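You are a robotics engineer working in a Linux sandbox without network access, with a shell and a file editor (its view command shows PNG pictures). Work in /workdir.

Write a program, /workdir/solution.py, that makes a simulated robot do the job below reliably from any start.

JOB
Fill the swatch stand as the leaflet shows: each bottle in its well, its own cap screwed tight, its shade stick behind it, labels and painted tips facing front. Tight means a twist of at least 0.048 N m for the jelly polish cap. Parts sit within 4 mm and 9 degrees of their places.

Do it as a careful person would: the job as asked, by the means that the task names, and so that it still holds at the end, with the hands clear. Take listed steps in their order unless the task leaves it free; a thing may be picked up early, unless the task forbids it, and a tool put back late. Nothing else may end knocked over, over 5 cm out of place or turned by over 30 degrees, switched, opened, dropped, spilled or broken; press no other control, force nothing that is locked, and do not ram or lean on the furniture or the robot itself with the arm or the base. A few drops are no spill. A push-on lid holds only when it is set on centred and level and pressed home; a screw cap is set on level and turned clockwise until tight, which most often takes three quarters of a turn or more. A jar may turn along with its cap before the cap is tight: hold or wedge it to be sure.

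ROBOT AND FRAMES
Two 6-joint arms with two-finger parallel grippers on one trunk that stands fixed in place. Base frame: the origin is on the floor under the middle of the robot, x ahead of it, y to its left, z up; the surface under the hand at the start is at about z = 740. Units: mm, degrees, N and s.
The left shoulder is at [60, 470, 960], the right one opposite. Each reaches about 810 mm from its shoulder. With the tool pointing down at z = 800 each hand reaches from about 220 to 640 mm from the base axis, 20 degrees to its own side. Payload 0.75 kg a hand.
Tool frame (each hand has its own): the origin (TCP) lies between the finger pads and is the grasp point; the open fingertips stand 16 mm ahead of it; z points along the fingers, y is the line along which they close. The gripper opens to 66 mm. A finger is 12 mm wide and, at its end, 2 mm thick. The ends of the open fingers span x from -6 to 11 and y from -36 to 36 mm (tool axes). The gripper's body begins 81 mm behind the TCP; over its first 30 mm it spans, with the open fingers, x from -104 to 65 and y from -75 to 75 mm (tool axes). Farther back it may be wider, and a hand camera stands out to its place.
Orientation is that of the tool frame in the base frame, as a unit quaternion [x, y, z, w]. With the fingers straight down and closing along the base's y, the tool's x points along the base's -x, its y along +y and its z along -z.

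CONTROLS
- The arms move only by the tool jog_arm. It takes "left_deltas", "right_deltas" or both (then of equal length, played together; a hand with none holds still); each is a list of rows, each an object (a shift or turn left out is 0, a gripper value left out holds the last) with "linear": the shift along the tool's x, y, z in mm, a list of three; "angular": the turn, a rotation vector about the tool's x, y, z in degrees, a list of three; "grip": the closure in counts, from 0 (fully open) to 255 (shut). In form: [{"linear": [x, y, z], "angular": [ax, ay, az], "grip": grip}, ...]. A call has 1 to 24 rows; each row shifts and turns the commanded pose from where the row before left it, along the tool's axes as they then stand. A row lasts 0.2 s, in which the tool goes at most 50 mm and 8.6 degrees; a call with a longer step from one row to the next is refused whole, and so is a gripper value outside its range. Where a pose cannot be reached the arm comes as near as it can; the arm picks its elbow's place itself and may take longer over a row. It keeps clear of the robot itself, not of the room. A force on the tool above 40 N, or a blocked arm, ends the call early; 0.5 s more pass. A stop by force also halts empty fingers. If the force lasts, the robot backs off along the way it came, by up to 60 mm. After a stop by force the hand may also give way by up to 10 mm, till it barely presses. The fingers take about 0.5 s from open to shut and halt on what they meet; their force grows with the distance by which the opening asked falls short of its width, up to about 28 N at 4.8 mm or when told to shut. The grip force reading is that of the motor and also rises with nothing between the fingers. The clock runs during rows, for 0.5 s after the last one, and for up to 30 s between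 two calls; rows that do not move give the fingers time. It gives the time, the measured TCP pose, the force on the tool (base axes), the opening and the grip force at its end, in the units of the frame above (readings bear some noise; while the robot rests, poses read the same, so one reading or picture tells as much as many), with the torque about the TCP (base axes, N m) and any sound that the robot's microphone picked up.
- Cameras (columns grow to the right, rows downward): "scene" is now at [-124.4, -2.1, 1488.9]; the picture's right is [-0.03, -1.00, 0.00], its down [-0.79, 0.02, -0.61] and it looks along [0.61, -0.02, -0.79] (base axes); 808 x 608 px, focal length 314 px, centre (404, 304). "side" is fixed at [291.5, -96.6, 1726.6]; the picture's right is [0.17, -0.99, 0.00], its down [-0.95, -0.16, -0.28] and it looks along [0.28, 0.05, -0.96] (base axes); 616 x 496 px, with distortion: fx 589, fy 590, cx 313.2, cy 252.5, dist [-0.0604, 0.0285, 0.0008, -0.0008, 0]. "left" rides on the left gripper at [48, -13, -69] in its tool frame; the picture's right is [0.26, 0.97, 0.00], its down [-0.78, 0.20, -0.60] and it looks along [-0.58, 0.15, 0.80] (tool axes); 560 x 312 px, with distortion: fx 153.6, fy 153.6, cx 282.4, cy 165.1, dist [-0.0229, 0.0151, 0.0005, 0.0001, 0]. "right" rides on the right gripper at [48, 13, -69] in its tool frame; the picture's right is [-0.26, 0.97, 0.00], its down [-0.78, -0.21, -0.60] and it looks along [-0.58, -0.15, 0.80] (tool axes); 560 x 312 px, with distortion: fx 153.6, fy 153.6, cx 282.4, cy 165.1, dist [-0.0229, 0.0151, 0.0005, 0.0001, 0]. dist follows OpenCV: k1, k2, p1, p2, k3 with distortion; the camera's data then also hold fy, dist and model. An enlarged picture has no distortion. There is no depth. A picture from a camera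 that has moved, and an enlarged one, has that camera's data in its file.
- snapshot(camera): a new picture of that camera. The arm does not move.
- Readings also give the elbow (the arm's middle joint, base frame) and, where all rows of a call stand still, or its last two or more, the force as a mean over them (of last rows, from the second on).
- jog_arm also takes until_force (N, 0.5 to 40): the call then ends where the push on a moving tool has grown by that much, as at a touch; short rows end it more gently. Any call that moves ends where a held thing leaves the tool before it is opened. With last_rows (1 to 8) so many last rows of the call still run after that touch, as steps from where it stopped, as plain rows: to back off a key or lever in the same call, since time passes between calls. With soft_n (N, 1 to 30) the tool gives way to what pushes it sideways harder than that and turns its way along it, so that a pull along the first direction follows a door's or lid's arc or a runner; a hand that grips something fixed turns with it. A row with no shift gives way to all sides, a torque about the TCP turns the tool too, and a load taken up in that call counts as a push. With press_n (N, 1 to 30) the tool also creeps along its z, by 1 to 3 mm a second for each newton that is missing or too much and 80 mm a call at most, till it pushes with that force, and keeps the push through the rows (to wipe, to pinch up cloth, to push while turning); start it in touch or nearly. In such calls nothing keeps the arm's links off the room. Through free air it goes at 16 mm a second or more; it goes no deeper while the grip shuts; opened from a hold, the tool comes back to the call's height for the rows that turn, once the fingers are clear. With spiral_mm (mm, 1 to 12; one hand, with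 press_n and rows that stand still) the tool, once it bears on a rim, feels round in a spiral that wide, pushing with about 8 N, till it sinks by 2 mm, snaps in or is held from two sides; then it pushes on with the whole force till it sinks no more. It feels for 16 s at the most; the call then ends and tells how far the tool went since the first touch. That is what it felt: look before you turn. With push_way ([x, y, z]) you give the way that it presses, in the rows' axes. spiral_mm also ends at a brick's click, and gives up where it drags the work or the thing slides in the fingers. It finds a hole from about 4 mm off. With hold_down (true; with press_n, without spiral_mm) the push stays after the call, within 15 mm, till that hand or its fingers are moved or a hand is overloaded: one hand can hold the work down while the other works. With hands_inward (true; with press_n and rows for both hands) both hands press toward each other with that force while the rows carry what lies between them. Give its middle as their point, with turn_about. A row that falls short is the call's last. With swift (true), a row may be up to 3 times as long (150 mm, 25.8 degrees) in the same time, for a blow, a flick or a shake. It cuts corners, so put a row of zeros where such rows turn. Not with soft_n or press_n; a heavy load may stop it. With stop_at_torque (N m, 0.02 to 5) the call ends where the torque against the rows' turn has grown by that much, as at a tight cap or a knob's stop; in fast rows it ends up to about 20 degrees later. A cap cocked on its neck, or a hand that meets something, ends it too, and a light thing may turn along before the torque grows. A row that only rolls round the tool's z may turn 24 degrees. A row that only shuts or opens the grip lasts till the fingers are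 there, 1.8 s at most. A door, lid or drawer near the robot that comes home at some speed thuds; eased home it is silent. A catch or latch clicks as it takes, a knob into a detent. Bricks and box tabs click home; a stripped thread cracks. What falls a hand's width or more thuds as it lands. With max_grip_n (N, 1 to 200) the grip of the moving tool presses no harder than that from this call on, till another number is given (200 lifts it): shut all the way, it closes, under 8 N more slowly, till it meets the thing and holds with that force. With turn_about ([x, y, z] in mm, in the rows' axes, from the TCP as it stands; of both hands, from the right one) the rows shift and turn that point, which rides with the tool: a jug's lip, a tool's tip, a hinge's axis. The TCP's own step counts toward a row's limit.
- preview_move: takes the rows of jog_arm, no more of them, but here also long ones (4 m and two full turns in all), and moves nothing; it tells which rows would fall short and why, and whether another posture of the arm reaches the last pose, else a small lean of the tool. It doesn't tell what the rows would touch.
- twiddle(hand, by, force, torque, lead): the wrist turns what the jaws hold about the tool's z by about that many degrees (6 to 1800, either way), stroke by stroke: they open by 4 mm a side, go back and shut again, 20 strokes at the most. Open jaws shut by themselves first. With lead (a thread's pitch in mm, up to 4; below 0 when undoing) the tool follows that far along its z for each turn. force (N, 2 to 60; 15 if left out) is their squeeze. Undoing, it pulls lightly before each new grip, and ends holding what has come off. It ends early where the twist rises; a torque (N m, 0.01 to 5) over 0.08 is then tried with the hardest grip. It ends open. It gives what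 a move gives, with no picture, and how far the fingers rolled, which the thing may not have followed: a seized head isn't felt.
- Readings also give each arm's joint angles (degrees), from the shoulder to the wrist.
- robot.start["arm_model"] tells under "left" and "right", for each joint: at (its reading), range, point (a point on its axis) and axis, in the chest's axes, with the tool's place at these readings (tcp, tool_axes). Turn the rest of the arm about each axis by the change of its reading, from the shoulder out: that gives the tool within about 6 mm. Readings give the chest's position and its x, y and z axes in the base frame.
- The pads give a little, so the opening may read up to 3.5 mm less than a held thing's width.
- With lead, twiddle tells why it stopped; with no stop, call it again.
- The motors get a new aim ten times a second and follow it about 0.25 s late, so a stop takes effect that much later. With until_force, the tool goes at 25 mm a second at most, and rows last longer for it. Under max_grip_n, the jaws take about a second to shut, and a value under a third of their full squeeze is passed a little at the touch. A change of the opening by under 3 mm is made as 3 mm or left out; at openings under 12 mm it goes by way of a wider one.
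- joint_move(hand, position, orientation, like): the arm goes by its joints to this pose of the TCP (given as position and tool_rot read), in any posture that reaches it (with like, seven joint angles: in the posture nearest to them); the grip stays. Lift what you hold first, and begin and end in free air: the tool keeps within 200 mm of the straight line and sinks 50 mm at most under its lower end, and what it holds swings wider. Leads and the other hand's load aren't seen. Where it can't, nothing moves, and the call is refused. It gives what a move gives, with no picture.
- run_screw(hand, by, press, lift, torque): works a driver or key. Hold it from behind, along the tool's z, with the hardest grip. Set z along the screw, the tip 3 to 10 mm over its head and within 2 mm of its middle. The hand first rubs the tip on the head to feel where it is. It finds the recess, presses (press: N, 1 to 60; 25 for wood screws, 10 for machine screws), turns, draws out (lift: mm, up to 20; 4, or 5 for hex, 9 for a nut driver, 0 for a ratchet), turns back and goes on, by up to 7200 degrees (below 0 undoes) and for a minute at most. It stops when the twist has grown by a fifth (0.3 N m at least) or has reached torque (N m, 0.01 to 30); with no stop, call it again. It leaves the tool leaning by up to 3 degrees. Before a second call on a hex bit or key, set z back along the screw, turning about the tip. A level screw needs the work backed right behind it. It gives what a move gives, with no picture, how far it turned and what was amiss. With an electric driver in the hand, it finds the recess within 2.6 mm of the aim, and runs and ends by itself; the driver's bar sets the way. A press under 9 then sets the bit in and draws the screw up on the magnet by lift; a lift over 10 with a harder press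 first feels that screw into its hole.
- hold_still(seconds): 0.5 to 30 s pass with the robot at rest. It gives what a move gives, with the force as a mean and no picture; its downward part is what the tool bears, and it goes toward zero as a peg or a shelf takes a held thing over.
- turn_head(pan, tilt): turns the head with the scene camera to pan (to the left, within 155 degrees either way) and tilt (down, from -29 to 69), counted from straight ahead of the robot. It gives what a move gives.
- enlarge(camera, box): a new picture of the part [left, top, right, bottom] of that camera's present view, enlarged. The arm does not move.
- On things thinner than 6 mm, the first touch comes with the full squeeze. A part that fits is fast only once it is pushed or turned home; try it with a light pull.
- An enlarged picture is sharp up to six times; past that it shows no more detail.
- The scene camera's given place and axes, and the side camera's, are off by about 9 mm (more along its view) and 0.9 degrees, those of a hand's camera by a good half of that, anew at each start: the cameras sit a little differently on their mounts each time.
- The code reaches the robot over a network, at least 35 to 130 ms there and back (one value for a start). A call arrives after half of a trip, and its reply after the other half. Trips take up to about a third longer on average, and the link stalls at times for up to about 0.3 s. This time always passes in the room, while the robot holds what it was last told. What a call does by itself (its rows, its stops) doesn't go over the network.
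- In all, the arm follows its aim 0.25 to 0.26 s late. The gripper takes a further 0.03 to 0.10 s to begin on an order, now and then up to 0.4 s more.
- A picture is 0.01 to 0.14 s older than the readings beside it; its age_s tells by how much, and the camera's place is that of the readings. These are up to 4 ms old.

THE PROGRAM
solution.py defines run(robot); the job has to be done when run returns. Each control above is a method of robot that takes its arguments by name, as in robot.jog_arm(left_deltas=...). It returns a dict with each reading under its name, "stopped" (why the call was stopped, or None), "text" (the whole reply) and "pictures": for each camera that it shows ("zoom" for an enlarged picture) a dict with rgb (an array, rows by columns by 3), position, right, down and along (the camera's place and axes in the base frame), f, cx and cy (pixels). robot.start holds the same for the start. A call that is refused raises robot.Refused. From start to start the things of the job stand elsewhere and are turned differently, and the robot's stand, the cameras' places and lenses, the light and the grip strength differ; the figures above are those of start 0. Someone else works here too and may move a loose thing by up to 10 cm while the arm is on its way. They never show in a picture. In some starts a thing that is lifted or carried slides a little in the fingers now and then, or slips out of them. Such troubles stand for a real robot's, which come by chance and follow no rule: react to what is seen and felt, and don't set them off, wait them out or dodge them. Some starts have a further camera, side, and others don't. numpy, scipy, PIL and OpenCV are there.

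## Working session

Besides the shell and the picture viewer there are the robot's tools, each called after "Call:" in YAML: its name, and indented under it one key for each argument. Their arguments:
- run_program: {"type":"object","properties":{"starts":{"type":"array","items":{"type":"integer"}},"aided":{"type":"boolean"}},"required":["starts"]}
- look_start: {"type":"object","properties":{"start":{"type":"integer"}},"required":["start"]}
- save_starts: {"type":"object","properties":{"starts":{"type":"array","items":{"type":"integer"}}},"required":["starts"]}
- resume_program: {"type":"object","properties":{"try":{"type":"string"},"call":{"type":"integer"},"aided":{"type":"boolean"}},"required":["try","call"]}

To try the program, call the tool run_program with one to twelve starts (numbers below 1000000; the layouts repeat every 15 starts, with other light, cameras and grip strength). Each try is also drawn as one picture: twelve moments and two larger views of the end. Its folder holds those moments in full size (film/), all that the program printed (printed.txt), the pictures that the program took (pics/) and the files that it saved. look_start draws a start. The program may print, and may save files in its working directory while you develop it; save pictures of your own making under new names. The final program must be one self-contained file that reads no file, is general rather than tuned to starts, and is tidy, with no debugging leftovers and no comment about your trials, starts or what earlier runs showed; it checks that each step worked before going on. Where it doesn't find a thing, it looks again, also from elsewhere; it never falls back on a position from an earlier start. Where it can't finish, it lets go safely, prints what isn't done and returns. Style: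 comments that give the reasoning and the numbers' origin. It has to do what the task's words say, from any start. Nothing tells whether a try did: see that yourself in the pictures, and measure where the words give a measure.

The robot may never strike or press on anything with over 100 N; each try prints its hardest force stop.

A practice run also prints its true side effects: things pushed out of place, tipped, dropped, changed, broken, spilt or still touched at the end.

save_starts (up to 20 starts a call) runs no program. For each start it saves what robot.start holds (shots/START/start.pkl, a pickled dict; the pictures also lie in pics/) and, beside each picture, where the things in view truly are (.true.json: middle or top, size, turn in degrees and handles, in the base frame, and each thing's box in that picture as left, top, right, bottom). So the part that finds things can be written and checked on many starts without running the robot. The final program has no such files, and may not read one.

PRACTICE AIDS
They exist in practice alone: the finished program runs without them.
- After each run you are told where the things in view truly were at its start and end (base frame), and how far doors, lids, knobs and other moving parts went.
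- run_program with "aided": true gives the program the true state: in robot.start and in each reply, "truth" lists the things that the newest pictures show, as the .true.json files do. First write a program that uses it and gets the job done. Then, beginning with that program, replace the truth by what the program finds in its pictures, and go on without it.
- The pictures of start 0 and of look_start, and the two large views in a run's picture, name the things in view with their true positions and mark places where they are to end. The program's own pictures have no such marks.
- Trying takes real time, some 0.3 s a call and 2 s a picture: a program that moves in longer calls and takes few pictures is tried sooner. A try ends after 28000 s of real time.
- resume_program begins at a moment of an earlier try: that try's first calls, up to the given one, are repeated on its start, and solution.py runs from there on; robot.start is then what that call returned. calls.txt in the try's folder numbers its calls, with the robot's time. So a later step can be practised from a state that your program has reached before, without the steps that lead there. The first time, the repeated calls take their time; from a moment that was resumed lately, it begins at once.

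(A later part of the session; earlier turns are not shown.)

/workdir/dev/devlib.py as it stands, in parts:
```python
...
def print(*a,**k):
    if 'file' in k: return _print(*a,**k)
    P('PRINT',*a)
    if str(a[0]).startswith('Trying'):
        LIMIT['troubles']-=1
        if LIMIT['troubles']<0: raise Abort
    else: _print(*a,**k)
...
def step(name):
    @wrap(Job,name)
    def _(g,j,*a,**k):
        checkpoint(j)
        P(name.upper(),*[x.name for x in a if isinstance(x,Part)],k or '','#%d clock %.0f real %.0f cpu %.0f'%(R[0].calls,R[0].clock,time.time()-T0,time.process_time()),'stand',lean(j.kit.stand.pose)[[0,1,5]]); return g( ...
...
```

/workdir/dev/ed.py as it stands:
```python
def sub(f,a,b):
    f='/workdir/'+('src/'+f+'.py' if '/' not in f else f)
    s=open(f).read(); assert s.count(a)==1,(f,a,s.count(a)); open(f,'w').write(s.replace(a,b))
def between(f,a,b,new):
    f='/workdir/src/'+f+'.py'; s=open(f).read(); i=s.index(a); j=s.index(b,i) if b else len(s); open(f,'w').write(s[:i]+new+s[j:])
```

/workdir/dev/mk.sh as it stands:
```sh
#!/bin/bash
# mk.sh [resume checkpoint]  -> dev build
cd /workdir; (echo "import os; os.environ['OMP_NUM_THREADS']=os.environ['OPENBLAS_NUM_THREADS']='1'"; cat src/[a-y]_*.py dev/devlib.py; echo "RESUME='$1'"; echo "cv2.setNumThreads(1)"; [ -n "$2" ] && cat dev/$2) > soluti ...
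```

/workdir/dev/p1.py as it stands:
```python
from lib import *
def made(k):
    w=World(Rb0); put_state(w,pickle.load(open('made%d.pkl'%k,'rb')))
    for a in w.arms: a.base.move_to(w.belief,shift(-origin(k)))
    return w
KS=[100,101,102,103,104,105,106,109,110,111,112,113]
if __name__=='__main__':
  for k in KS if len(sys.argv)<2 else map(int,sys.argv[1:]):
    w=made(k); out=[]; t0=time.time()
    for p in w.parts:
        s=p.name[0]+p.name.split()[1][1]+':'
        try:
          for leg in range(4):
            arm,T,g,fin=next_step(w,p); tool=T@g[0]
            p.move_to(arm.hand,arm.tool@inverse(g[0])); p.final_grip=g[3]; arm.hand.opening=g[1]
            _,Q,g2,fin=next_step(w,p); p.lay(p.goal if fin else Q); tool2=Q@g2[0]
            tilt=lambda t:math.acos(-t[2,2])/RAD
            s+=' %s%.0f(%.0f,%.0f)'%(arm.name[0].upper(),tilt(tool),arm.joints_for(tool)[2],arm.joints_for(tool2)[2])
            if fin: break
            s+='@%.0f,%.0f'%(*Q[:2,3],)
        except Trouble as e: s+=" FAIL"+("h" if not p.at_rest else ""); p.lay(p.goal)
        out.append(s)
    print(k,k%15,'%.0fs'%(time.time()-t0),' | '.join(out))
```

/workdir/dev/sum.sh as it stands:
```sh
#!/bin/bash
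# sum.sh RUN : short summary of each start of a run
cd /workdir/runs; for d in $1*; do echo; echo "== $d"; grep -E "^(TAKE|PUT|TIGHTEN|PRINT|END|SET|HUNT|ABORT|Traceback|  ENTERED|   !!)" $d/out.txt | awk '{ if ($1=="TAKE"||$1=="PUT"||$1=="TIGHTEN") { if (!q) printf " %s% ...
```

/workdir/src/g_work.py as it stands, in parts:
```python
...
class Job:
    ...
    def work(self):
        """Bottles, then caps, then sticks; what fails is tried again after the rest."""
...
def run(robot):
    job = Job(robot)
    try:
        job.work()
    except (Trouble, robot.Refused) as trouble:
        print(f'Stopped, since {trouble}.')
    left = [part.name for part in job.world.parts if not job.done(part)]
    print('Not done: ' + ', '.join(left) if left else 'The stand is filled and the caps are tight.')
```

```bash
cd /workdir/dev; cat > /tmp/e.py <<'E'
from ed import *
sub('g_work',"""    try:
        job.work()
    except (Trouble, robot.Refused) as trouble:
        print(f'Stopped, since {trouble}.')
""","""    for step in (job.work, job.empty_hands):
        try:
            step()
        except (Trouble, robot.Refused) as trouble:
            print(f'Stopped, since {trouble}.')
""")
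E
PYTHONPATH=. python /tmp/e.py; mkdir -p /tmp/made; cp made1*.pkl /tmp/made/; timeout 550 python s3.py 2>&1 | cut -c1-220; cp /tmp/made/*.pkl .
```

```text
100 kit err [-20.   6. -14.] t 9.2 4.3 merits 989969999999798998 [0. 0. 0.] [-0.5  0.1  0. ] [ 0.1 -0.1 -0.1] [-0.3  0.1  0. ] [-0.3 -0.2  0. ]
    (0.4; 0) (0.6; 179) (0.4; 0) (0.7; 0) (0.5; -1) (0.8; 1) []
101 kit err [ 21. -10. -16.] t 9.3 5.2 merits 899999899999998988 [0. 0. 0.] [-0.5  0.1  0. ] [ 0.1 -0.1 -0.1] [-0.3  0.   0. ] [-0.  -0.1 -0. ]
    (0.3; 2) (0.6; 1) (0.4; 3) (0.6; -2) (0.4; 1) (0.8; 1) []
102 kit err [-3. -2. 13.] t 7.2 18.5 merits 899969999999898989 [0. 0. 0.] [-0.9  0.1 -0. ] [ 0.5 -0.2 -0.2] [0.  0.4 0. ] [ 0.9 -0.1 -0.2]
    (0.5; 0) (0.6; 1) (0.5; -0) (0.7; 0) (0.5; 1) (0.8; 1) []
103 kit err [ 5. -1. -2.] t 6.4 15.7 merits 999966999998898998 [0. 0. 0.] [-0.9  0.1  0. ] [-0.2 -0.1 -0. ] [-0.2  0.5 -0. ] [ 1.2  0.1 -0.3]
    (0.4; -4) (0.7; -2) (0.5; -1) (0.8; 0) (0.6; -3) (1.0; 1) []
104 kit err [  2.   5. -13.] t 6.1 15.2 merits 896989999998798988 [0. 0. 0.] [-0.9  0.1 -0. ] [ 0.3 -0.2 -0. ] [ 0.2  0.7 -0. ] [-0.4 -0.6  0.1]
    (0.3; -4) (0.6; -2) (0.6; 1) (0.8; -0) (0.5; 1) (0.9; -3) []
105 kit err [-14.  -7.  -7.] t 6.9 4.7 merits 997999899999898988 [0. 0. 0.] [-0.5  0.1  0. ] [-0.1 -0.1  0. ] [-0.3  0.1 -0. ] [-0.3 -0.1 -0. ]
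    (0.4; -3) (0.6; -2) (0.3; -6) (0.6; 179) (0.5; 1) (0.8; 1) []
106 kit err [ 7.  0. -8.] t 8.0 3.5 merits 896988899998898988 [0. 0. 0.] [-0.5  0.1  0. ] [ 0.1 -0.  -0. ] [-0.3  0.2 -0. ] [-0.1 -0.2  0. ]
    (0.5; -3) (0.6; -2) (0.5; 7) (0.7; 0) (0.5; 1) (0.9; 1) []
109 kit err [ -5.   4. -10.] t 7.3 3.6 merits 999999899999798988 [0. 0. 0.] [-0.5  0.1  0. ] [ 0.2 -0.  -0.1] [-0.2  0.1  0. ] [-0.4 -0.2  0. ]
    (0.4; -3) (0.6; -3) (0.4; 0) (0.7; 1) (0.4; 0) (0.8; 1) []
110 kit err [ 5.  3. -5.] t 8.2 4.1 merits 899999899998898988 [0. 0. 0.] [-0.5  0.1 -0. ] [ 0.1 -0.1 -0.1] [-0.3  0.1  0. ] [-0.5 -0.3  0.1]
    (0.5; -3) (0.9; -178) (0.4; -0) (0.7; 1) (0.5; 0) (0.8; 1) []
111 kit err [ 5. -1.  6.] t 7.3 3.2 merits 898999999998998988 [0. 0. 0.] [-0.5  0.1  0. ] [-0.  0. -0.] [-0.3  0.1  0. ] [-0.4 -0.2  0. ]
    (0.3; -4) (0.7; -2) (0.4; 0) (0.7; 1) (0.5; -2) (0.9; 1) []
112 kit err [18.  8.  3.] t 7.4 5.4 merits 787978999999888988 [0. 0. 0.] [-0.5  0.1  0. ] [ 0.1 -0.  -0.1] [-0.7  0.5 -0.1] [-0.2 -0.2  0. ]
    (0.4; -0) (0.6; 177) (0.5; 177) (0.6; 1) (0.5; 1) (0.8; 1) []
113 kit err [ -2. -21. -10.] t 6.5 3.2 merits 999999899899898988 [0. 0. 0.] [-0.5  0.1  0. ] [ 0. -0. -0.] [-0.   0.1  0.1] [-0.5 -0.3  0.1]
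    (0.5; -3) (0.5; -0) (0.4; -0) (0.7; 1) (0.5; 1) (0.8; 1) [('cap 04 Blush', array([  14., -339.,  -24.]))]
```

```bash
cd /workdir/dev; ./mk.sh "" ; python fake.py 100 2>&1 | tail -2 | cut -c1-200
```

```text
tab1 0/28; pub1 0/26; tab2 0/23; pub2 0/25; tab2 0/32; pub2 0/27; tab3 0/22; pub3 0/25; tab3 0/39; pub3 0/26; tab4 0/42; pub4 0/26; tab4 0/37; pub4 0/26; tab5 0/37; pub5 0/30; tab5 0/29; pub5 0/31; ta
2585.7999999998674 749
```

Call:
run_program:
  starts: [1024,1025,1028,1029,1031,1032,1033,1034]

```text
start 1024: the program ran to its end; ended at 2300 s after 1165 calls; force stops 0; side effects: none; picture: runs/039_start1024/film.png
truly, at the start (base frame, mm): jelly polish bottle middle [523.0, 187.0, 768.0], turned -90.0 degrees; shade stick middle [616.0, -243.0, 800.0], turned -90.0 degrees; jelly polish bottle middle [473.0, 142.0, 768.0], turned -90.0 degrees; shade stick middle [616.0, 190.0, 800.0], turned -90.0 degrees; jelly polish bottle middle [523.0, 232.0, 768.0], turned -90.0 degrees; shade stick middle [616.0, -329.0, 800.0], turned -90.0 degrees; jelly polish bottle middle [473.0, 232.0, 768.0], turned -90.0 degrees; shade stick middle [616.0, 233.0, 800.0], turned -90.0 degrees; jelly polish bottle middle [526.0, 131.0, 768.0], turned -104.0 degrees; shade stick middle [616.0, 147.0, 800.0], turned -90.0 degrees; jelly polish bottle middle [473.0, 187.0, 768.0], turned -90.0 degrees; shade stick middle [616.0, -286.0, 800.0], turned -90.0 degrees; jelly polish cap middle [473.0, -328.0, 782.0], turned -90.0 degrees; jelly polish cap middle [523.0, -283.0, 782.0], turned -90.0 degrees; jelly polish cap middle [473.0, -238.0, 782.0], turned -90.0 degrees; jelly polish cap middle [523.0, -328.0, 782.0], turned -90.0 degrees
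truly, at the end (base frame, mm): jelly polish bottle middle [544.0, 58.0, 779.0], turned -92.0 degrees; shade stick middle [585.0, 57.0, 804.0], turned -91.0 degrees; jelly polish bottle middle [542.0, 12.0, 779.0], turned -92.0 degrees; shade stick middle [588.0, 11.0, 804.0], turned -91.0 degrees; jelly polish bottle middle [541.0, -34.0, 779.0], turned -92.0 degrees; shade stick middle [587.0, -34.0, 804.0], turned -90.0 degrees; jelly polish bottle middle [540.0, -80.0, 779.0], turned -92.0 degrees; shade stick middle [582.0, -81.0, 804.0], turned -91.0 degrees; jelly polish bottle middle [539.0, -126.0, 779.0], turned -92.0 degrees; shade stick middle [584.0, -126.0, 804.0], turned -91.0 degrees; jelly polish bottle middle [538.0, -172.0, 779.0], turned -92.0 degrees; shade stick middle [581.0, -172.0, 804.0], turned -90.0 degrees; jelly polish cap middle [544.0, 58.0, 794.0], turned 73.0 degrees; jelly polish cap middle [542.0, 12.0, 794.0], turned 59.0 degrees; jelly polish cap middle [541.0, -34.0, 794.0], turned 42.0 degrees; jelly polish cap middle [540.0, -80.0, 794.0], turned 72.0 degrees
The stand is filled and the caps are tight.

start 1025: the program ran to its end; ended at 2568 s after 1287 calls; force stops 0; side effects: none; picture: runs/039_start1025/film.png
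truly, at the start (base frame, mm): jelly polish bottle middle [523.0, 187.0, 768.0], turned -90.0 degrees; shade stick middle [616.0, -243.0, 800.0], turned -90.0 degrees; jelly polish bottle middle [458.0, 136.0, 768.0], turned 175.0 degrees; shade stick middle [616.0, 190.0, 800.0], turned -90.0 degrees; jelly polish bottle middle [523.0, 232.0, 768.0], turned -90.0 degrees; shade stick middle [616.0, -329.0, 800.0], turned -90.0 degrees; jelly polish bottle middle [473.0, 232.0, 768.0], turned -90.0 degrees; shade stick middle [616.0, 233.0, 800.0], turned -90.0 degrees; jelly polish bottle middle [523.0, 142.0, 768.0], turned -90.0 degrees; shade stick middle [616.0, 147.0, 800.0], turned -90.0 degrees; jelly polish bottle middle [473.0, 187.0, 768.0], turned -90.0 degrees; shade stick middle [616.0, -286.0, 800.0], turned -90.0 degrees; jelly polish cap middle [473.0, -328.0, 782.0], turned -90.0 degrees; jelly polish cap middle [523.0, -283.0, 782.0], turned -90.0 degrees; jelly polish cap middle [473.0, -238.0, 782.0], turned -90.0 degrees; jelly polish cap middle [523.0, -328.0, 782.0], turned -90.0 degrees
truly, at the end (base frame, mm): jelly polish bottle middle [536.0, 67.0, 779.0], turned -91.0 degrees; shade stick middle [578.0, 66.0, 804.0], turned -92.0 degrees; jelly polish bottle middle [534.0, 21.0, 779.0], turned -91.0 degrees; shade stick middle [576.0, 21.0, 804.0], turned -91.0 degrees; jelly polish bottle middle [533.0, -25.0, 779.0], turned -91.0 degrees; shade stick middle [576.0, -26.0, 804.0], turned -91.0 degrees; jelly polish bottle middle [534.0, -71.0, 779.0], turned -91.0 degrees; shade stick middle [578.0, -71.0, 804.0], turned -91.0 degrees; jelly polish bottle middle [532.0, -117.0, 779.0], turned -91.0 degrees; shade stick middle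 [576.0, -117.0, 804.0], turned -91.0 degrees; jelly polish bottle middle [531.0, -162.0, 779.0], turned -91.0 degrees; shade stick middle [577.0, -164.0, 804.0], turned -91.0 degrees; jelly polish cap middle [536.0, 67.0, 794.0], turned 77.0 degrees; jelly polish cap middle [534.0, 21.0, 794.0], turned 43.0 degrees; jelly polish cap middle [533.0, -25.0, 794.0], turned 28.0 degrees; jelly polish cap middle [534.0, -71.0, 794.0], turned 75.0 degrees
The stand is filled and the caps are tight.

start 1028: the program ran to its end; ended at 2256 s after 1173 calls; force stops 0; side effects: none; picture: runs/039_start1028/film.png
truly, at the start (base frame, mm): jelly polish bottle middle [523.0, 187.0, 768.0], turned -90.0 degrees; shade stick middle [616.0, -243.0, 800.0], turned -90.0 degrees; jelly polish bottle middle [482.0, 126.0, 768.0], turned 61.0 degrees; shade stick middle [616.0, 190.0, 800.0], turned -90.0 degrees; jelly polish bottle middle [523.0, 232.0, 768.0], turned -90.0 degrees; shade stick middle [616.0, -329.0, 800.0], turned -90.0 degrees; jelly polish bottle middle [473.0, 232.0, 768.0], turned -90.0 degrees; shade stick middle [616.0, 233.0, 800.0], turned -90.0 degrees; jelly polish bottle middle [523.0, 142.0, 768.0], turned -90.0 degrees; shade stick middle [616.0, 147.0, 800.0], turned -90.0 degrees; jelly polish bottle middle [473.0, 187.0, 768.0], turned -90.0 degrees; shade stick middle [616.0, -286.0, 800.0], turned -90.0 degrees; jelly polish cap middle [473.0, -328.0, 782.0], turned -90.0 degrees; jelly polish cap middle [523.0, -283.0, 782.0], turned -90.0 degrees; jelly polish cap middle [473.0, -238.0, 782.0], turned -90.0 degrees; jelly polish cap middle [542.0, -386.0, 749.0], turned 90.0 degrees
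truly, at the end (base frame, mm): jelly polish bottle middle [532.0, 68.0, 779.0], turned -90.0 degrees; shade stick middle [577.0, 67.0, 804.0], turned -90.0 degrees; jelly polish bottle middle [533.0, 22.0, 779.0], turned -90.0 degrees; shade stick middle [574.0, 21.0, 804.0], turned -90.0 degrees; jelly polish bottle middle [532.0, -24.0, 779.0], turned -90.0 degrees; shade stick middle [574.0, -25.0, 804.0], turned -90.0 degrees; jelly polish bottle middle [533.0, -70.0, 779.0], turned -90.0 degrees; shade stick middle [575.0, -70.0, 804.0], turned -89.0 degrees; jelly polish bottle middle [533.0, -116.0, 779.0], turned -90.0 degrees; shade stick middle [575.0, -116.0, 804.0], turned -89.0 degrees; jelly polish bottle middle [534.0, -162.0, 779.0], turned -90.0 degrees; shade stick middle [578.0, -162.0, 804.0], turned -89.0 degrees; jelly polish cap middle [532.0, 68.0, 794.0], turned 122.0 degrees; jelly polish cap middle [533.0, 22.0, 794.0], turned 74.0 degrees; jelly polish cap middle [532.0, -24.0, 794.0], turned 45.0 degrees; jelly polish cap middle [533.0, -70.0, 794.0], turned 128.0 degrees
The stand is filled and the caps are tight.

start 1029: the program ran to its end; ended at 2320 s after 1198 calls; force stops 0; side effects: none; picture: runs/039_start1029/film.png
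truly, at the start (base frame, mm): jelly polish bottle middle [523.0, 187.0, 768.0], turned -90.0 degrees; shade stick middle [616.0, -243.0, 800.0], turned -90.0 degrees; jelly polish bottle middle [473.0, 142.0, 768.0], turned -90.0 degrees; shade stick middle [616.0, 190.0, 800.0], turned -90.0 degrees; jelly polish bottle middle [523.0, 232.0, 768.0], turned -90.0 degrees; shade stick middle [616.0, -329.0, 800.0], turned -90.0 degrees; jelly polish bottle middle [484.0, 229.0, 768.0], turned -159.0 degrees; shade stick middle [616.0, 233.0, 800.0], turned -90.0 degrees; jelly polish bottle middle [523.0, 142.0, 768.0], turned -90.0 degrees; shade stick middle [616.0, 147.0, 800.0], turned -90.0 degrees; jelly polish bottle middle [473.0, 187.0, 768.0], turned -90.0 degrees; shade stick middle [616.0, -286.0, 800.0], turned -90.0 degrees; jelly polish cap middle [473.0, -328.0, 782.0], turned -90.0 degrees; jelly polish cap middle [523.0, -283.0, 782.0], turned -90.0 degrees; jelly polish cap middle [473.0, -238.0, 782.0], turned -90.0 degrees; jelly polish cap middle [523.0, -328.0, 782.0], turned -90.0 degrees
truly, at the end (base frame, mm): jelly polish bottle middle [536.0, 67.0, 779.0], turned -91.0 degrees; shade stick middle [582.0, 66.0, 804.0], turned -91.0 degrees; jelly polish bottle middle [535.0, 20.0, 779.0], turned -91.0 degrees; shade stick middle [581.0, 20.0, 804.0], turned -91.0 degrees; jelly polish bottle middle [535.0, -25.0, 779.0], turned -91.0 degrees; shade stick middle [578.0, -26.0, 804.0], turned -93.0 degrees; jelly polish bottle middle [534.0, -72.0, 779.0], turned -91.0 degrees; shade stick middle [576.0, -71.0, 804.0], turned -90.0 degrees; jelly polish bottle middle [534.0, -117.0, 779.0], turned -91.0 degrees; shade stick middle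 [580.0, -117.0, 804.0], turned -91.0 degrees; jelly polish bottle middle [533.0, -163.0, 779.0], turned -92.0 degrees; shade stick middle [579.0, -164.0, 804.0], turned -91.0 degrees; jelly polish cap middle [536.0, 67.0, 794.0], turned 75.0 degrees; jelly polish cap middle [535.0, 20.0, 794.0], turned 58.0 degrees; jelly polish cap middle [535.0, -25.0, 794.0], turned 59.0 degrees; jelly polish cap middle [534.0, -72.0, 794.0], turned 74.0 degrees
The stand is filled and the caps are tight.

start 1031: the program ran to its end; ended at 2495 s after 1244 calls; force stops 0; side effects: none; picture: runs/039_start1031/film.png
truly, at the start (base frame, mm): jelly polish bottle middle [523.0, 137.0, 768.0], turned -90.0 degrees; shade stick middle [616.0, -293.0, 800.0], turned -90.0 degrees; jelly polish bottle middle [473.0, 92.0, 768.0], turned -90.0 degrees; shade stick middle [616.0, 140.0, 800.0], turned -90.0 degrees; jelly polish bottle middle [541.0, 198.0, 768.0], turned 11.0 degrees; shade stick middle [616.0, -379.0, 800.0], turned -90.0 degrees; jelly polish bottle middle [473.0, 182.0, 768.0], turned -90.0 degrees; shade stick middle [616.0, 183.0, 800.0], turned -90.0 degrees; jelly polish bottle middle [523.0, 92.0, 768.0], turned -90.0 degrees; shade stick middle [616.0, 97.0, 800.0], turned -90.0 degrees; jelly polish bottle middle [473.0, 137.0, 768.0], turned -90.0 degrees; shade stick middle [616.0, -336.0, 800.0], turned -90.0 degrees; jelly polish cap middle [473.0, -378.0, 782.0], turned -90.0 degrees; jelly polish cap middle [523.0, -333.0, 782.0], turned -90.0 degrees; jelly polish cap middle [473.0, -288.0, 782.0], turned -90.0 degrees; jelly polish cap middle [523.0, -378.0, 782.0], turned -90.0 degrees
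truly, at the end (base frame, mm): jelly polish bottle middle [532.0, 18.0, 779.0], turned -90.0 degrees; shade stick middle [575.0, 17.0, 804.0], turned -90.0 degrees; jelly polish bottle middle [532.0, -28.0, 779.0], turned -90.0 degrees; shade stick middle [577.0, -28.0, 804.0], turned -90.0 degrees; jelly polish bottle middle [534.0, -75.0, 779.0], turned -90.0 degrees; shade stick middle [577.0, -74.0, 804.0], turned -90.0 degrees; jelly polish bottle middle [533.0, -120.0, 779.0], turned -90.0 degrees; shade stick middle [578.0, -120.0, 804.0], turned -90.0 degrees; jelly polish bottle middle [533.0, -166.0, 779.0], turned -91.0 degrees; shade stick middle [574.0, -166.0, 804.0], turned -90.0 degrees; jelly polish bottle middle [533.0, -212.0, 779.0], turned -90.0 degrees; shade stick middle [579.0, -212.0, 804.0], turned -90.0 degrees; jelly polish cap middle [532.0, 18.0, 794.0], turned 77.0 degrees; jelly polish cap middle [532.0, -28.0, 794.0], turned 44.0 degrees; jelly polish cap middle [534.0, -75.0, 794.0], turned 76.0 degrees; jelly polish cap middle [533.0, -120.0, 794.0], turned 60.0 degrees
The stand is filled and the caps are tight.

start 1032: the program ran to its end; ended at 3383 s after 1740 calls; force stops 1, the hardest at 40 N; side effects: none; picture: runs/039_start1032/film.png
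truly, at the start (base frame, mm): jelly polish bottle middle [573.0, 187.0, 768.0], turned -90.0 degrees; shade stick middle [666.0, -243.0, 800.0], turned -90.0 degrees; jelly polish bottle middle [528.0, 124.0, 768.0], turned -127.0 degrees; shade stick middle [666.0, 190.0, 800.0], turned -90.0 degrees; jelly polish bottle middle [573.0, 232.0, 768.0], turned -90.0 degrees; shade stick middle [666.0, -329.0, 800.0], turned -90.0 degrees; jelly polish bottle middle [523.0, 232.0, 768.0], turned -90.0 degrees; shade stick middle [666.0, 233.0, 800.0], turned -90.0 degrees; jelly polish bottle middle [578.0, 130.0, 768.0], turned -5.0 degrees; shade stick middle [666.0, 147.0, 800.0], turned -90.0 degrees; jelly polish bottle middle [523.0, 187.0, 768.0], turned -90.0 degrees; shade stick middle [666.0, -286.0, 800.0], turned -90.0 degrees; jelly polish cap middle [523.0, -328.0, 782.0], turned -90.0 degrees; jelly polish cap middle [573.0, -283.0, 782.0], turned -90.0 degrees; jelly polish cap middle [523.0, -238.0, 782.0], turned -90.0 degrees; jelly polish cap middle [573.0, -328.0, 782.0], turned -90.0 degrees
truly, at the end (base frame, mm): jelly polish bottle middle [584.0, 68.0, 779.0], turned -91.0 degrees; shade stick middle [629.0, 66.0, 804.0], turned -92.0 degrees; jelly polish bottle middle [583.0, 22.0, 779.0], turned -91.0 degrees; shade stick middle [348.0, 126.0, 741.0], turned 4.0 degrees; jelly polish bottle middle [582.0, -25.0, 779.0], turned -91.0 degrees; shade stick middle [460.0, -111.0, 741.0], turned 1.0 degrees; jelly polish bottle middle [581.0, -71.0, 779.0], turned -91.0 degrees; shade stick middle [627.0, -71.0, 804.0], turned -91.0 degrees; jelly polish bottle middle [580.0, -117.0, 779.0], turned -92.0 degrees; shade stick middle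 [625.0, -118.0, 804.0], turned -91.0 degrees; jelly polish bottle middle [579.0, -163.0, 779.0], turned -91.0 degrees; shade stick middle [625.0, -163.0, 804.0], turned -91.0 degrees; jelly polish cap middle [584.0, 68.0, 794.0], turned 91.0 degrees; jelly polish cap middle [583.0, 22.0, 794.0], turned 147.0 degrees; jelly polish cap middle [582.0, -25.0, 794.0], turned 104.0 degrees; jelly polish cap middle [581.0, -71.0, 794.0], turned 59.0 degrees
ABORT

start 1033: the program ran to its end; ended at 3389 s after 1736 calls; force stops 0; side effects: sw stick is still touched; picture: runs/039_start1033/film.png
truly, at the start (base frame, mm): jelly polish bottle middle [573.0, 187.0, 768.0], turned -90.0 degrees; shade stick middle [666.0, -243.0, 800.0], turned -90.0 degrees; jelly polish bottle middle [523.0, 142.0, 768.0], turned -90.0 degrees; shade stick middle [666.0, 190.0, 800.0], turned -90.0 degrees; jelly polish bottle middle [573.0, 232.0, 768.0], turned -90.0 degrees; shade stick middle [666.0, -329.0, 800.0], turned -90.0 degrees; jelly polish bottle middle [523.0, 232.0, 768.0], turned -90.0 degrees; shade stick middle [666.0, 233.0, 800.0], turned -90.0 degrees; jelly polish bottle middle [588.0, 147.0, 768.0], turned 129.0 degrees; shade stick middle [666.0, 147.0, 800.0], turned -90.0 degrees; jelly polish bottle middle [504.0, 192.0, 768.0], turned -15.0 degrees; shade stick middle [666.0, -286.0, 800.0], turned -90.0 degrees; jelly polish cap middle [523.0, -328.0, 782.0], turned -90.0 degrees; jelly polish cap middle [573.0, -283.0, 782.0], turned -90.0 degrees; jelly polish cap middle [523.0, -238.0, 782.0], turned -90.0 degrees; jelly polish cap middle [573.0, -328.0, 782.0], turned -90.0 degrees
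truly, at the end (base frame, mm): jelly polish bottle middle [587.0, 67.0, 779.0], turned -90.0 degrees; shade stick middle [632.0, 67.0, 804.0], turned -90.0 degrees; jelly polish bottle middle [585.0, 22.0, 779.0], turned -91.0 degrees; shade stick middle [627.0, 21.0, 804.0], turned -90.0 degrees; jelly polish bottle middle [586.0, -24.0, 779.0], turned -91.0 degrees; shade stick middle [460.0, -114.0, 741.0], turned 2.0 degrees; jelly polish bottle middle [585.0, -70.0, 779.0], turned -91.0 degrees; shade stick middle [629.0, -70.0, 804.0], turned -89.0 degrees; jelly polish bottle middle [585.0, -117.0, 779.0], turned -91.0 degrees; shade stick middle [634.0, -114.0, 833.0], turned -90.0 degrees; jelly polish bottle middle [585.0, -162.0, 779.0], turned -91.0 degrees; shade stick middle [665.0, -286.0, 800.0], turned -90.0 degrees; jelly polish cap middle [587.0, 67.0, 794.0], turned 60.0 degrees; jelly polish cap middle [585.0, 22.0, 794.0], turned 150.0 degrees; jelly polish cap middle [586.0, -24.0, 794.0], turned 101.0 degrees; jelly polish cap middle [585.0, -70.0, 794.0], turned 61.0 degrees
ABORT

start 1034: the program ran to its end; ended at 2550 s after 1366 calls; force stops 0; side effects: none; picture: runs/039_start1034/film.png
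truly, at the start (base frame, mm): jelly polish bottle middle [573.0, 187.0, 768.0], turned -90.0 degrees; shade stick middle [666.0, -243.0, 800.0], turned -90.0 degrees; jelly polish bottle middle [523.0, 142.0, 768.0], turned -90.0 degrees; shade stick middle [666.0, 190.0, 800.0], turned -90.0 degrees; jelly polish bottle middle [557.0, 232.0, 768.0], turned 4.0 degrees; shade stick middle [666.0, -329.0, 800.0], turned -90.0 degrees; jelly polish bottle middle [523.0, 232.0, 768.0], turned -90.0 degrees; shade stick middle [666.0, 233.0, 800.0], turned -90.0 degrees; jelly polish bottle middle [573.0, 142.0, 768.0], turned -90.0 degrees; shade stick middle [666.0, 147.0, 800.0], turned -90.0 degrees; jelly polish bottle middle [509.0, 181.0, 768.0], turned 33.0 degrees; shade stick middle [666.0, -286.0, 800.0], turned -90.0 degrees; jelly polish cap middle [523.0, -328.0, 782.0], turned -90.0 degrees; jelly polish cap middle [573.0, -283.0, 782.0], turned -90.0 degrees; jelly polish cap middle [523.0, -238.0, 782.0], turned -90.0 degrees; jelly polish cap middle [573.0, -328.0, 782.0], turned -90.0 degrees
truly, at the end (base frame, mm): jelly polish bottle middle [583.0, 68.0, 779.0], turned -90.0 degrees; shade stick middle [627.0, 68.0, 804.0], turned -91.0 degrees; jelly polish bottle middle [583.0, 22.0, 779.0], turned -90.0 degrees; shade stick middle [629.0, 21.0, 804.0], turned -90.0 degrees; jelly polish bottle middle [583.0, -25.0, 779.0], turned -90.0 degrees; shade stick middle [627.0, -25.0, 804.0], turned -90.0 degrees; jelly polish bottle middle [582.0, -71.0, 779.0], turned -91.0 degrees; shade stick middle [628.0, -70.0, 804.0], turned -90.0 degrees; jelly polish bottle middle [582.0, -116.0, 779.0], turned -90.0 degrees; shade stick middle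 [628.0, -117.0, 804.0], turned -90.0 degrees; jelly polish bottle middle [582.0, -162.0, 779.0], turned -91.0 degrees; shade stick middle [628.0, -162.0, 804.0], turned -90.0 degrees; jelly polish cap middle [583.0, 68.0, 794.0], turned 71.0 degrees; jelly polish cap middle [583.0, 22.0, 794.0], turned 152.0 degrees; jelly polish cap middle [583.0, -25.0, 794.0], turned 15.0 degrees; jelly polish cap middle [582.0, -71.0, 794.0], turned 78.0 degrees
The stand is filled and the caps are tight.
```

```bash
cd /workdir; dev/sum.sh 039 | sed -e 's/TAb[0-9] //g' -e 's/TAc[0-9] //g' | cut -c1-330
```

```text
== 039_start1024
 PUb1(8) PUb2(8) PUb3 PUb3(8) PUb4 PUb4(8) PUb5 PUb5(9) PUb6 PUb6(8) PUc1(8)(9) TIc1 PUc2(9)(8) TIc2 PUc3(8)(8) TIc3 PUc4(10)(10) TIc4 PUc5(11)(8) TIc5 PUc6(9)(8) TIc6 TAs1 PUs1 TAs1 PUs1(9) TAs2 PUs2(8) TAs3 PUs3(10) TAs4 PUs4 TAs4 PUs4(11) TAs5 PUs5 TAs5 PUs5(11) TAs6 PUs6(12)
PRINT The stand is filled and the caps are tight.

END #1165 clock 2299 real 3905 cpu 194 pics 374

== 039_start1025
 PUb1(8) PUb2(9) PUb3 PUb3(10) PUb4 PUb4(8) PUb5 PUb5(9) PUb6 PUb6(8) PUc1(10)(9) TIc1 PUc2(9)(9) TIc2 PUc3(8)(8) TIc3 PUc4(8)(8) TIc4 PUc5(9)(8) TIc5 PUc6(8)(11) TIc6 TAs1 PUs1 TAs1 PUs1(9) TAs2 PUs2(15) TAs3 PUs3(7) TAs4 PUs4 TAs4 PUs4(18) TAs5 PUs5 TAs5 PUs5(13) TAs6 PUs6(11)
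PRINT The stand is filled and the caps are tight.

END #1287 clock 2567 real 4567 cpu 211 pics 393

== 039_start1028
 PUb1(9) PUb2 PUb2(8) PUb3 PUb3(8) PUb4 PUb4(8) PUb5 PUb5(9) PUb6 PUb6(8) PUc1(7)(7) TIc1 PUc2(8)(7) TIc2 PUc3(7)(9) TIc3 PUc4(7)(8) TIc4 PUc5(8)(8) TIc5 PUc6(10)(8) TIc6 TAs1 PUs1 TAs1 PUs1(8) TAs2 PUs2(7) TAs3 PUs3(10) TAs4 PUs4 TAs4 PUs4(8) TAs5 PUs5 TAs5 PUs5(8) TAs6 PUs6(10)
PRINT The stand is filled and the caps are tight.

END #1173 clock 2255 real 3773 cpu 208 pics 384

== 039_start1029
 PUb1(10) PUb2(9) PUb3 PUb3(8) PUb4 PUb4(9) PUb5 PUb5(9) PUb6 PUb6(10)
PRINT Trying again, since bottle 06 Reef does not show in the right hand.
 PUb6(8) PUc1(8)(8) TIc1 PUc2(11)(8) TIc2 PUc3(8)(8) TIc3 PUc4(8)(9) TIc4 PUc5(8)(7) TIc5 PUc6(9)(9) TIc6 TAs1 PUs1 TAs1 PUs1(9) TAs2 PUs2(9) TAs3 PUs3(8) TAs4 PUs4 TAs4 PUs4(9) TAs5 PUs5 TAs5 PUs5(9) TAs6 PUs6(9)
PRINT The stand is filled and the caps are tight.

END #1198 clock 2319 real 4022 cpu 222 pics 388

== 039_start1031
 PUb1(9) PUb2 PUb2(8) PUb3 PUb3(8) PUb4 PUb4(7)
PRINT Trying again, since bottle 04 Blush does not go all the way down.
 PUb4(9) PUb5 PUb5(8) PUb6 PUb6(8) PUc1(8)(8) TIc1 PUc2(7)(9) TIc2 PUc3(7)(10) TIc3 PUc4(10)(11) TIc4 PUc5(8)(10) TIc5 PUc6(7)(10) TIc6 TAs1 PUs1 TAs1 PUs1(11) TAs2 PUs2 TAs2 PUs2(8) TAs3 PUs3(7) TAs4 PUs4 TAs4 PUs4(10) TAs5 PUs5 TAs5 PUs5(8) TAs6 PUs6(10)
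PRINT The stand is filled and the caps are tight.

END #1244 clock 2494 real 4231 cpu 207 pics 408

== 039_start1032
 PUb1(8) PUb2 PUb2(8) PUb3 PUb3(8) PUb4 PUb4(8) PUb5 PUb5(8) PUb6 PUb6(8) PUc1(9)(9) TIc1 PUc2(9)(8) TIc2 PUc3(8)(9) TIc3 PUc4(9)(8) TIc4 PUc5(8)(7) TIc5 PUc6(8)(8) TIc6 TAs1 PUs1 TAs1 PUs1(8) TAs2 PUs2
PRINT Trying again, since the stand is not where it was thought to be.
 PUs2
PRINT Trying again, since the stand is not where it was thought to be.
 PUs2 TAs2 PUs2
PRINT Trying again, since the stand is not where it was thought to be.
 PUs2
PRINT Trying again, since the stand is not where it was thought to be.
 PUs2 TAs2 PUs2
PRINT Trying again, since the stand is not where it was thought to be.

SET_DOWN  #1164 clock 2294 real 3906 cpu 195 stand [-2.8  0.4 -1.3]
 TAs3 PUs3 TAs3 PUs3 TAs3 PUs3 TAs3 PUs3 TAs3 PUs3 TAs3 PUs3 TAs3 PUs3 TAs3 PUs3 TAs3 PUs3 TAs3 PUs3 TAs3 PUs3 TAs3 PUs3 TAs4 PUs4 TAs4 PUs4(10) TAs5 PUs5 TAs5 PUs5(9) TAs6 PUs6(8) TAs2
   !! 1638 jog_arm stopped in row 4 (right hand): the force on the tool passed its limit at 40 N (the readings are from after the 

PRINT Trying again, since the right arm was stopped in row 4 (right hand): the force on the tool passed its limit at 40 N (the rea
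 TAs2
   !! 1672 jog_arm stopped in row 4 (right hand): the held thing left the tool; the commanded pose is now the measured one [] [-8.

PRINT Trying again, since the right arm was stopped in row 4 (right hand): the held thing left the tool; the commanded pose is now
 TAs2
PRINT Trying again, since the fingers shut to 0 mm on stick 02 Coral, not to 10.
 TAs2
PRINT Trying again, since the fingers shut to 0 mm on stick 02 Coral, not to 10.

ABORT

END #1740 clock 3383 real 5429 cpu 380 pics 634

== 039_start1033
 PUb1(9) PUb2(7) PUb3 PUb3(9) PUb4 PUb4(10) PUb5 PUb5(9) PUb6 PUb6(11) PUc1(8)(8) TIc1 PUc2(8)(8) TIc2 PUc3(10)(8) TIc3 PUc4(8)(7) TIc4 PUc5(8)(8) TIc5 PUc6(8)(8) TIc6 TAs1 PUs1 TAs1 PUs1(9) TAs2 PUs2(10) TAs3 PUs3 TAs3 PUs3 TAs3 PUs3 TAs3
   !! 1134 jog_arm stopped in row 4 (right hand): the held thing left the tool; the commanded pose is now the measured one [] [-8.

PRINT Trying again, since the right arm was stopped in row 4 (right hand): the held thing left the tool; the commanded pose is now
 TAs3
PRINT Trying again, since the fingers shut to 0 mm on stick 03 Ice, not to 10.
 TAs3
PRINT Trying again, since the fingers shut to 0 mm on stick 03 Ice, not to 10.
 TAs3
PRINT Trying again, since the fingers shut to 0 mm on stick 03 Ice, not to 10.
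 TAs3
PRINT Trying again, since the fingers shut to 0 mm on stick 03 Ice, not to 10.
 TAs4 PUs4 TAs4 PUs4(31) TAs5 PUs5 TAs5 PUs5(70)
PRINT Trying again, since stick 05 Dusk does not go in.
 PUs5(74)
PRINT Trying again, since stick 05 Dusk does not go in.
 PUs5 TAs5 PUs5(77)
PRINT Trying again, since stick 05 Dusk does not go in.
 PUs5(75)
PRINT Trying again, since stick 05 Dusk does not go in.

ABORT

END #1736 clock 3389 real 5475 cpu 269 pics 567

== 039_start1034
 PUb1(9) PUb2 PUb2(8) PUb3 PUb3(8) PUb4 PUb4(9) PUb5 PUb5(8) PUb6 PUb6(8) PUc1(7)(9) TIc1 PUc2(7)(9) TIc2 PUc3(8)(10) TIc3 PUc4(7)(10) TIc4 PUc5(8)(8) TIc5 PUc6(9)(7) TIc6 TAs1 PUs1 TAs1 PUs1(11) TAs2 PUs2(17) TAs3 PUs3(17) TAs4 PUs4 TAs4 PUs4(63)
PRINT Trying again, since stick 04 Blush does not go in.
 PUs4(14) TAs5 PUs5 TAs5 PUs5(11) TAs6 PUs6(9)
PRINT The stand is filled and the caps are tight.

END #1366 clock 2549 real 4241 cpu 215 pics 435
```

```bash
cd /workdir; awk '/^TAKE stick 02 Coral/,/^SET_DOWN/' runs/039_start1032/out.txt | grep -v -E "^(FIND|LOOK|RECOVER|   nudge)" | cut -c1-190 | head -24; echo; awk '/^TAKE stick 03/,/^TAKE stick 04/' runs/039_start1032/out.txt | grep -E "^(TAKE|PUT| plan)" | cut -c1-100 | head -16;  echo; awk '/^TAKE stick 03/,/^TAKE stick 04/' runs/039_start1033/out.txt | grep -E "^(TAKE|PUT| plan)" | cut -c1-100 | head -12
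```

```text
TAKE stick 02 Coral  #1039 clock 2047 real 3473 cpu 164 stand [-3.1 -0.5 -1.2]
 plan left tilt 70 res 22 elbow 80 [ 84. 240. -22.  -2.   0.  -0.]  cpu 0.0
  see 318 #1041 ..... 0.0 0.90 d [ 0.1 -0.1 -0.1 -0.2 -0.5  0.2] at [ 83.3 239.6 -21.4  -2.1   0.1  -0.4] 
  see 319 #1043 ...9. 0.9 0.94 d [ 0.2  0.  -0.2 -0.   0.1  0.1] at [ 83.3 239.7 -21.4  -2.   -0.   -0.6] 
  glance 320 ...8. 0.5
  shut 9.20 21.90
  held 321 #1048 ..... 0.0 0.91 d [ 0.3  1.4 -0.  -1.2 -0.6 -0. ] at [ 83.3 239.3   5.2  -0.3  -0.3  -0.4] 
PUT stick 02 Coral  #1048 clock 2063 real 3493 cpu 164 stand [-3.1 -0.7 -1.2]
 plan left tilt 70 res -1 elbow 41 [ 43.  67. -18.   0.   0.  -1.] final cpu 0.0
  held 322 323 #1051 7..8. 1.4 98.6. 2.1 0.87/0.87 d [-0.1  0.3  0.2  1.5 -1.6 -0.7] at [43.  62.4 18.1  0.8  0.2 -1.4] 
PRINT Trying again, since the stand is not where it was thought to be.
PUT stick 02 Coral  #1061 clock 2086 real 3541 cpu 169 stand [-2.7  0.4 -1.3]
 plan left tilt 70 res 2 elbow 44 [ 44.  68. -18.   0.   0.  -1.] final cpu 0.0
  held 327 328 #1066 9..8. 3.3 98.5. 4.2 0.83/0.91 d [-0.7  0.3 -0.5  1.9 -0.9 -0.1] at [44.8 64.8 18.6  0.5  1.3 -2. ] 
PRINT Trying again, since the stand is not where it was thought to be.
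PUT stick 02 Coral  #1075 clock 2119 real 3599 cpu 174 stand [-2.7  0.4 -1.3]
 plan left tilt 20 res 34 elbow 67 [ -39.   76.  -23.  -97.   26.    0. -100.]  cpu 0.1
  held 332 333 #1079 8.... 1.2 97.6. 0.3 0.72/0.90 d [-0.3  0.7  0.1 -1.4 -0.7 -3.5] at [ -40.    75.    -4.2  -96.6   25.9    0.8 -100. ] 
  held 334 335 #1082 9.... 1.7 97.0. 0.1 0.95/0.91 d [ 0.3  0.4  0.  -2.   1.  -1.2] at [ -41.2   77.4  -15.7  -96.7   25.7    0.6 -100. ] 
  held 336 337 #1085 9.... 0.1 97.0. 0.1 0.99/0.92 d [ 0.2  0.1  0.1 -0.3  0.6 -0.5] at [ -39.1   77.1  -19.6  -96.6   25.8    0.1 -100. ] 
  see 338 #1089 9.... 0.8 0.96 d [ 0.2  0.4 -0.1  0.1 -0.4 -0.7] at [ -39.2   77.4  -23.3  -96.6   26.     0.8 -100. ] 
TAKE stick 02 Coral  #1090 clock 2145 real 3641 cpu 176 stand [-2.8  0.2 -1.3]
 plan left tilt 28 res 23 elbow 75 [ -39.   77.  -23.  -97.   26.    1. -100.]  cpu 0.0
  see 339 #1092 98... 2.5 0.98 d [ 0.1  0.5 -0.1 -0.2  0.  -0.8] at [ -39.4   77.5  -24.1  -96.5   26.2    1.7 -100. ] 

TAKE stick 03 Ice  #1168 clock 2309 real 3922 cpu 195 stand [-2.8  0.4 -1.3]
 plan right tilt 68 res 12 elbow 98 [  84. -281.  -22.    0.   -0.    2.]  cpu 0.0
PUT stick 03 Ice  #1181 clock 2339 real 3954 cpu 196 stand [-2.8  0.4 -1.3]
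 plan right tilt 46 res 33 elbow 95 [-120. -102.  -32.    0.   20.   90.]  cpu 0.0
TAKE stick 03 Ice  #1197 clock 2370 real 4006 cpu 199 stand [-3.2  0.5 -1.2]
 plan right tilt 1 res 28 elbow 58 [-122. -118.  -31.   -2.  100.    1. -100.]  cpu 0.1
PUT stick 03 Ice  #1207 clock 2386 real 4024 cpu 200 stand [-3.3  0.5 -1.2]
 plan right tilt 70 res 33 elbow 98 [-120. -102.  -32.    0.   20.   90.]  cpu 0.0
TAKE stick 03 Ice  #1222 clock 2409 real 4062 cpu 203 stand [-3.3  0.6 -1.1]
 plan right tilt 1 res 27 elbow 57 [-119. -116.  -31.   -1.  100.    1. -100.]  cpu 0.0
PUT stick 03 Ice  #1232 clock 2426 real 4083 cpu 204 stand [-3.4  0.6 -1.1]
 plan right tilt 70 res 31 elbow 99 [-120. -102.  -32.    0.   20.   90.]  cpu 0.0
TAKE stick 03 Ice  #1247 clock 2449 real 4117 cpu 206 stand [-3.7  0.8 -1.2]
 plan right tilt 0 res 27 elbow 57 [-120. -115.  -30.   -2.  100.    1. -100.]  cpu 0.0
PUT stick 03 Ice  #1257 clock 2466 real 4138 cpu 207 stand [-3.7  0.8 -1.2]
 plan right tilt 69 res 33 elbow 98 [-120. -102.  -32.    0.   20.   90.]  cpu 0.0

TAKE stick 03 Ice  #1041 clock 2057 real 3456 cpu 158 stand [-0.7 -0.8 -0.2]
 plan right tilt 64 res 12 elbow 98 [  84. -281.  -22.   -2.   -0.    2.]  cpu 0.0
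PUT stick 03 Ice  #1054 clock 2092 real 3492 cpu 159 stand [-0.7 -0.8 -0.2]
 plan right tilt 30 res 18 elbow 83 [ -39.   -1.  -23.  -97.  -26.    0. -100.]  cpu 0.1
TAKE stick 03 Ice  #1072 clock 2131 real 3574 cpu 164 stand [-0.2 -0.8 -0.2]
 plan right tilt 21 res 27 elbow 74 [ -39.   -0.  -24.  -96.  -26.    2. -100.]  cpu 0.0
PUT stick 03 Ice  #1085 clock 2152 real 3602 cpu 167 stand [ 0.6 -0.6 -0.2]
 plan right tilt 45 res 28 elbow 95 [-120. -107.  -32.    0.   20.   90.]  cpu 0.0
TAKE stick 03 Ice  #1100 clock 2175 real 3642 cpu 169 stand [-0.1  0.1 -0.1]
 plan right tilt 1 res 29 elbow 60 [-121. -127.  -31.    7.  100.    1. -100.]  cpu 0.0
PUT stick 03 Ice  #1110 clock 2190 real 3661 cpu 169 stand [-0.5  0.4 -0.2]
 plan right tilt 70 res 27 elbow 99 [-120. -107.  -32.    0.   20.   90.]  cpu 0.0
```

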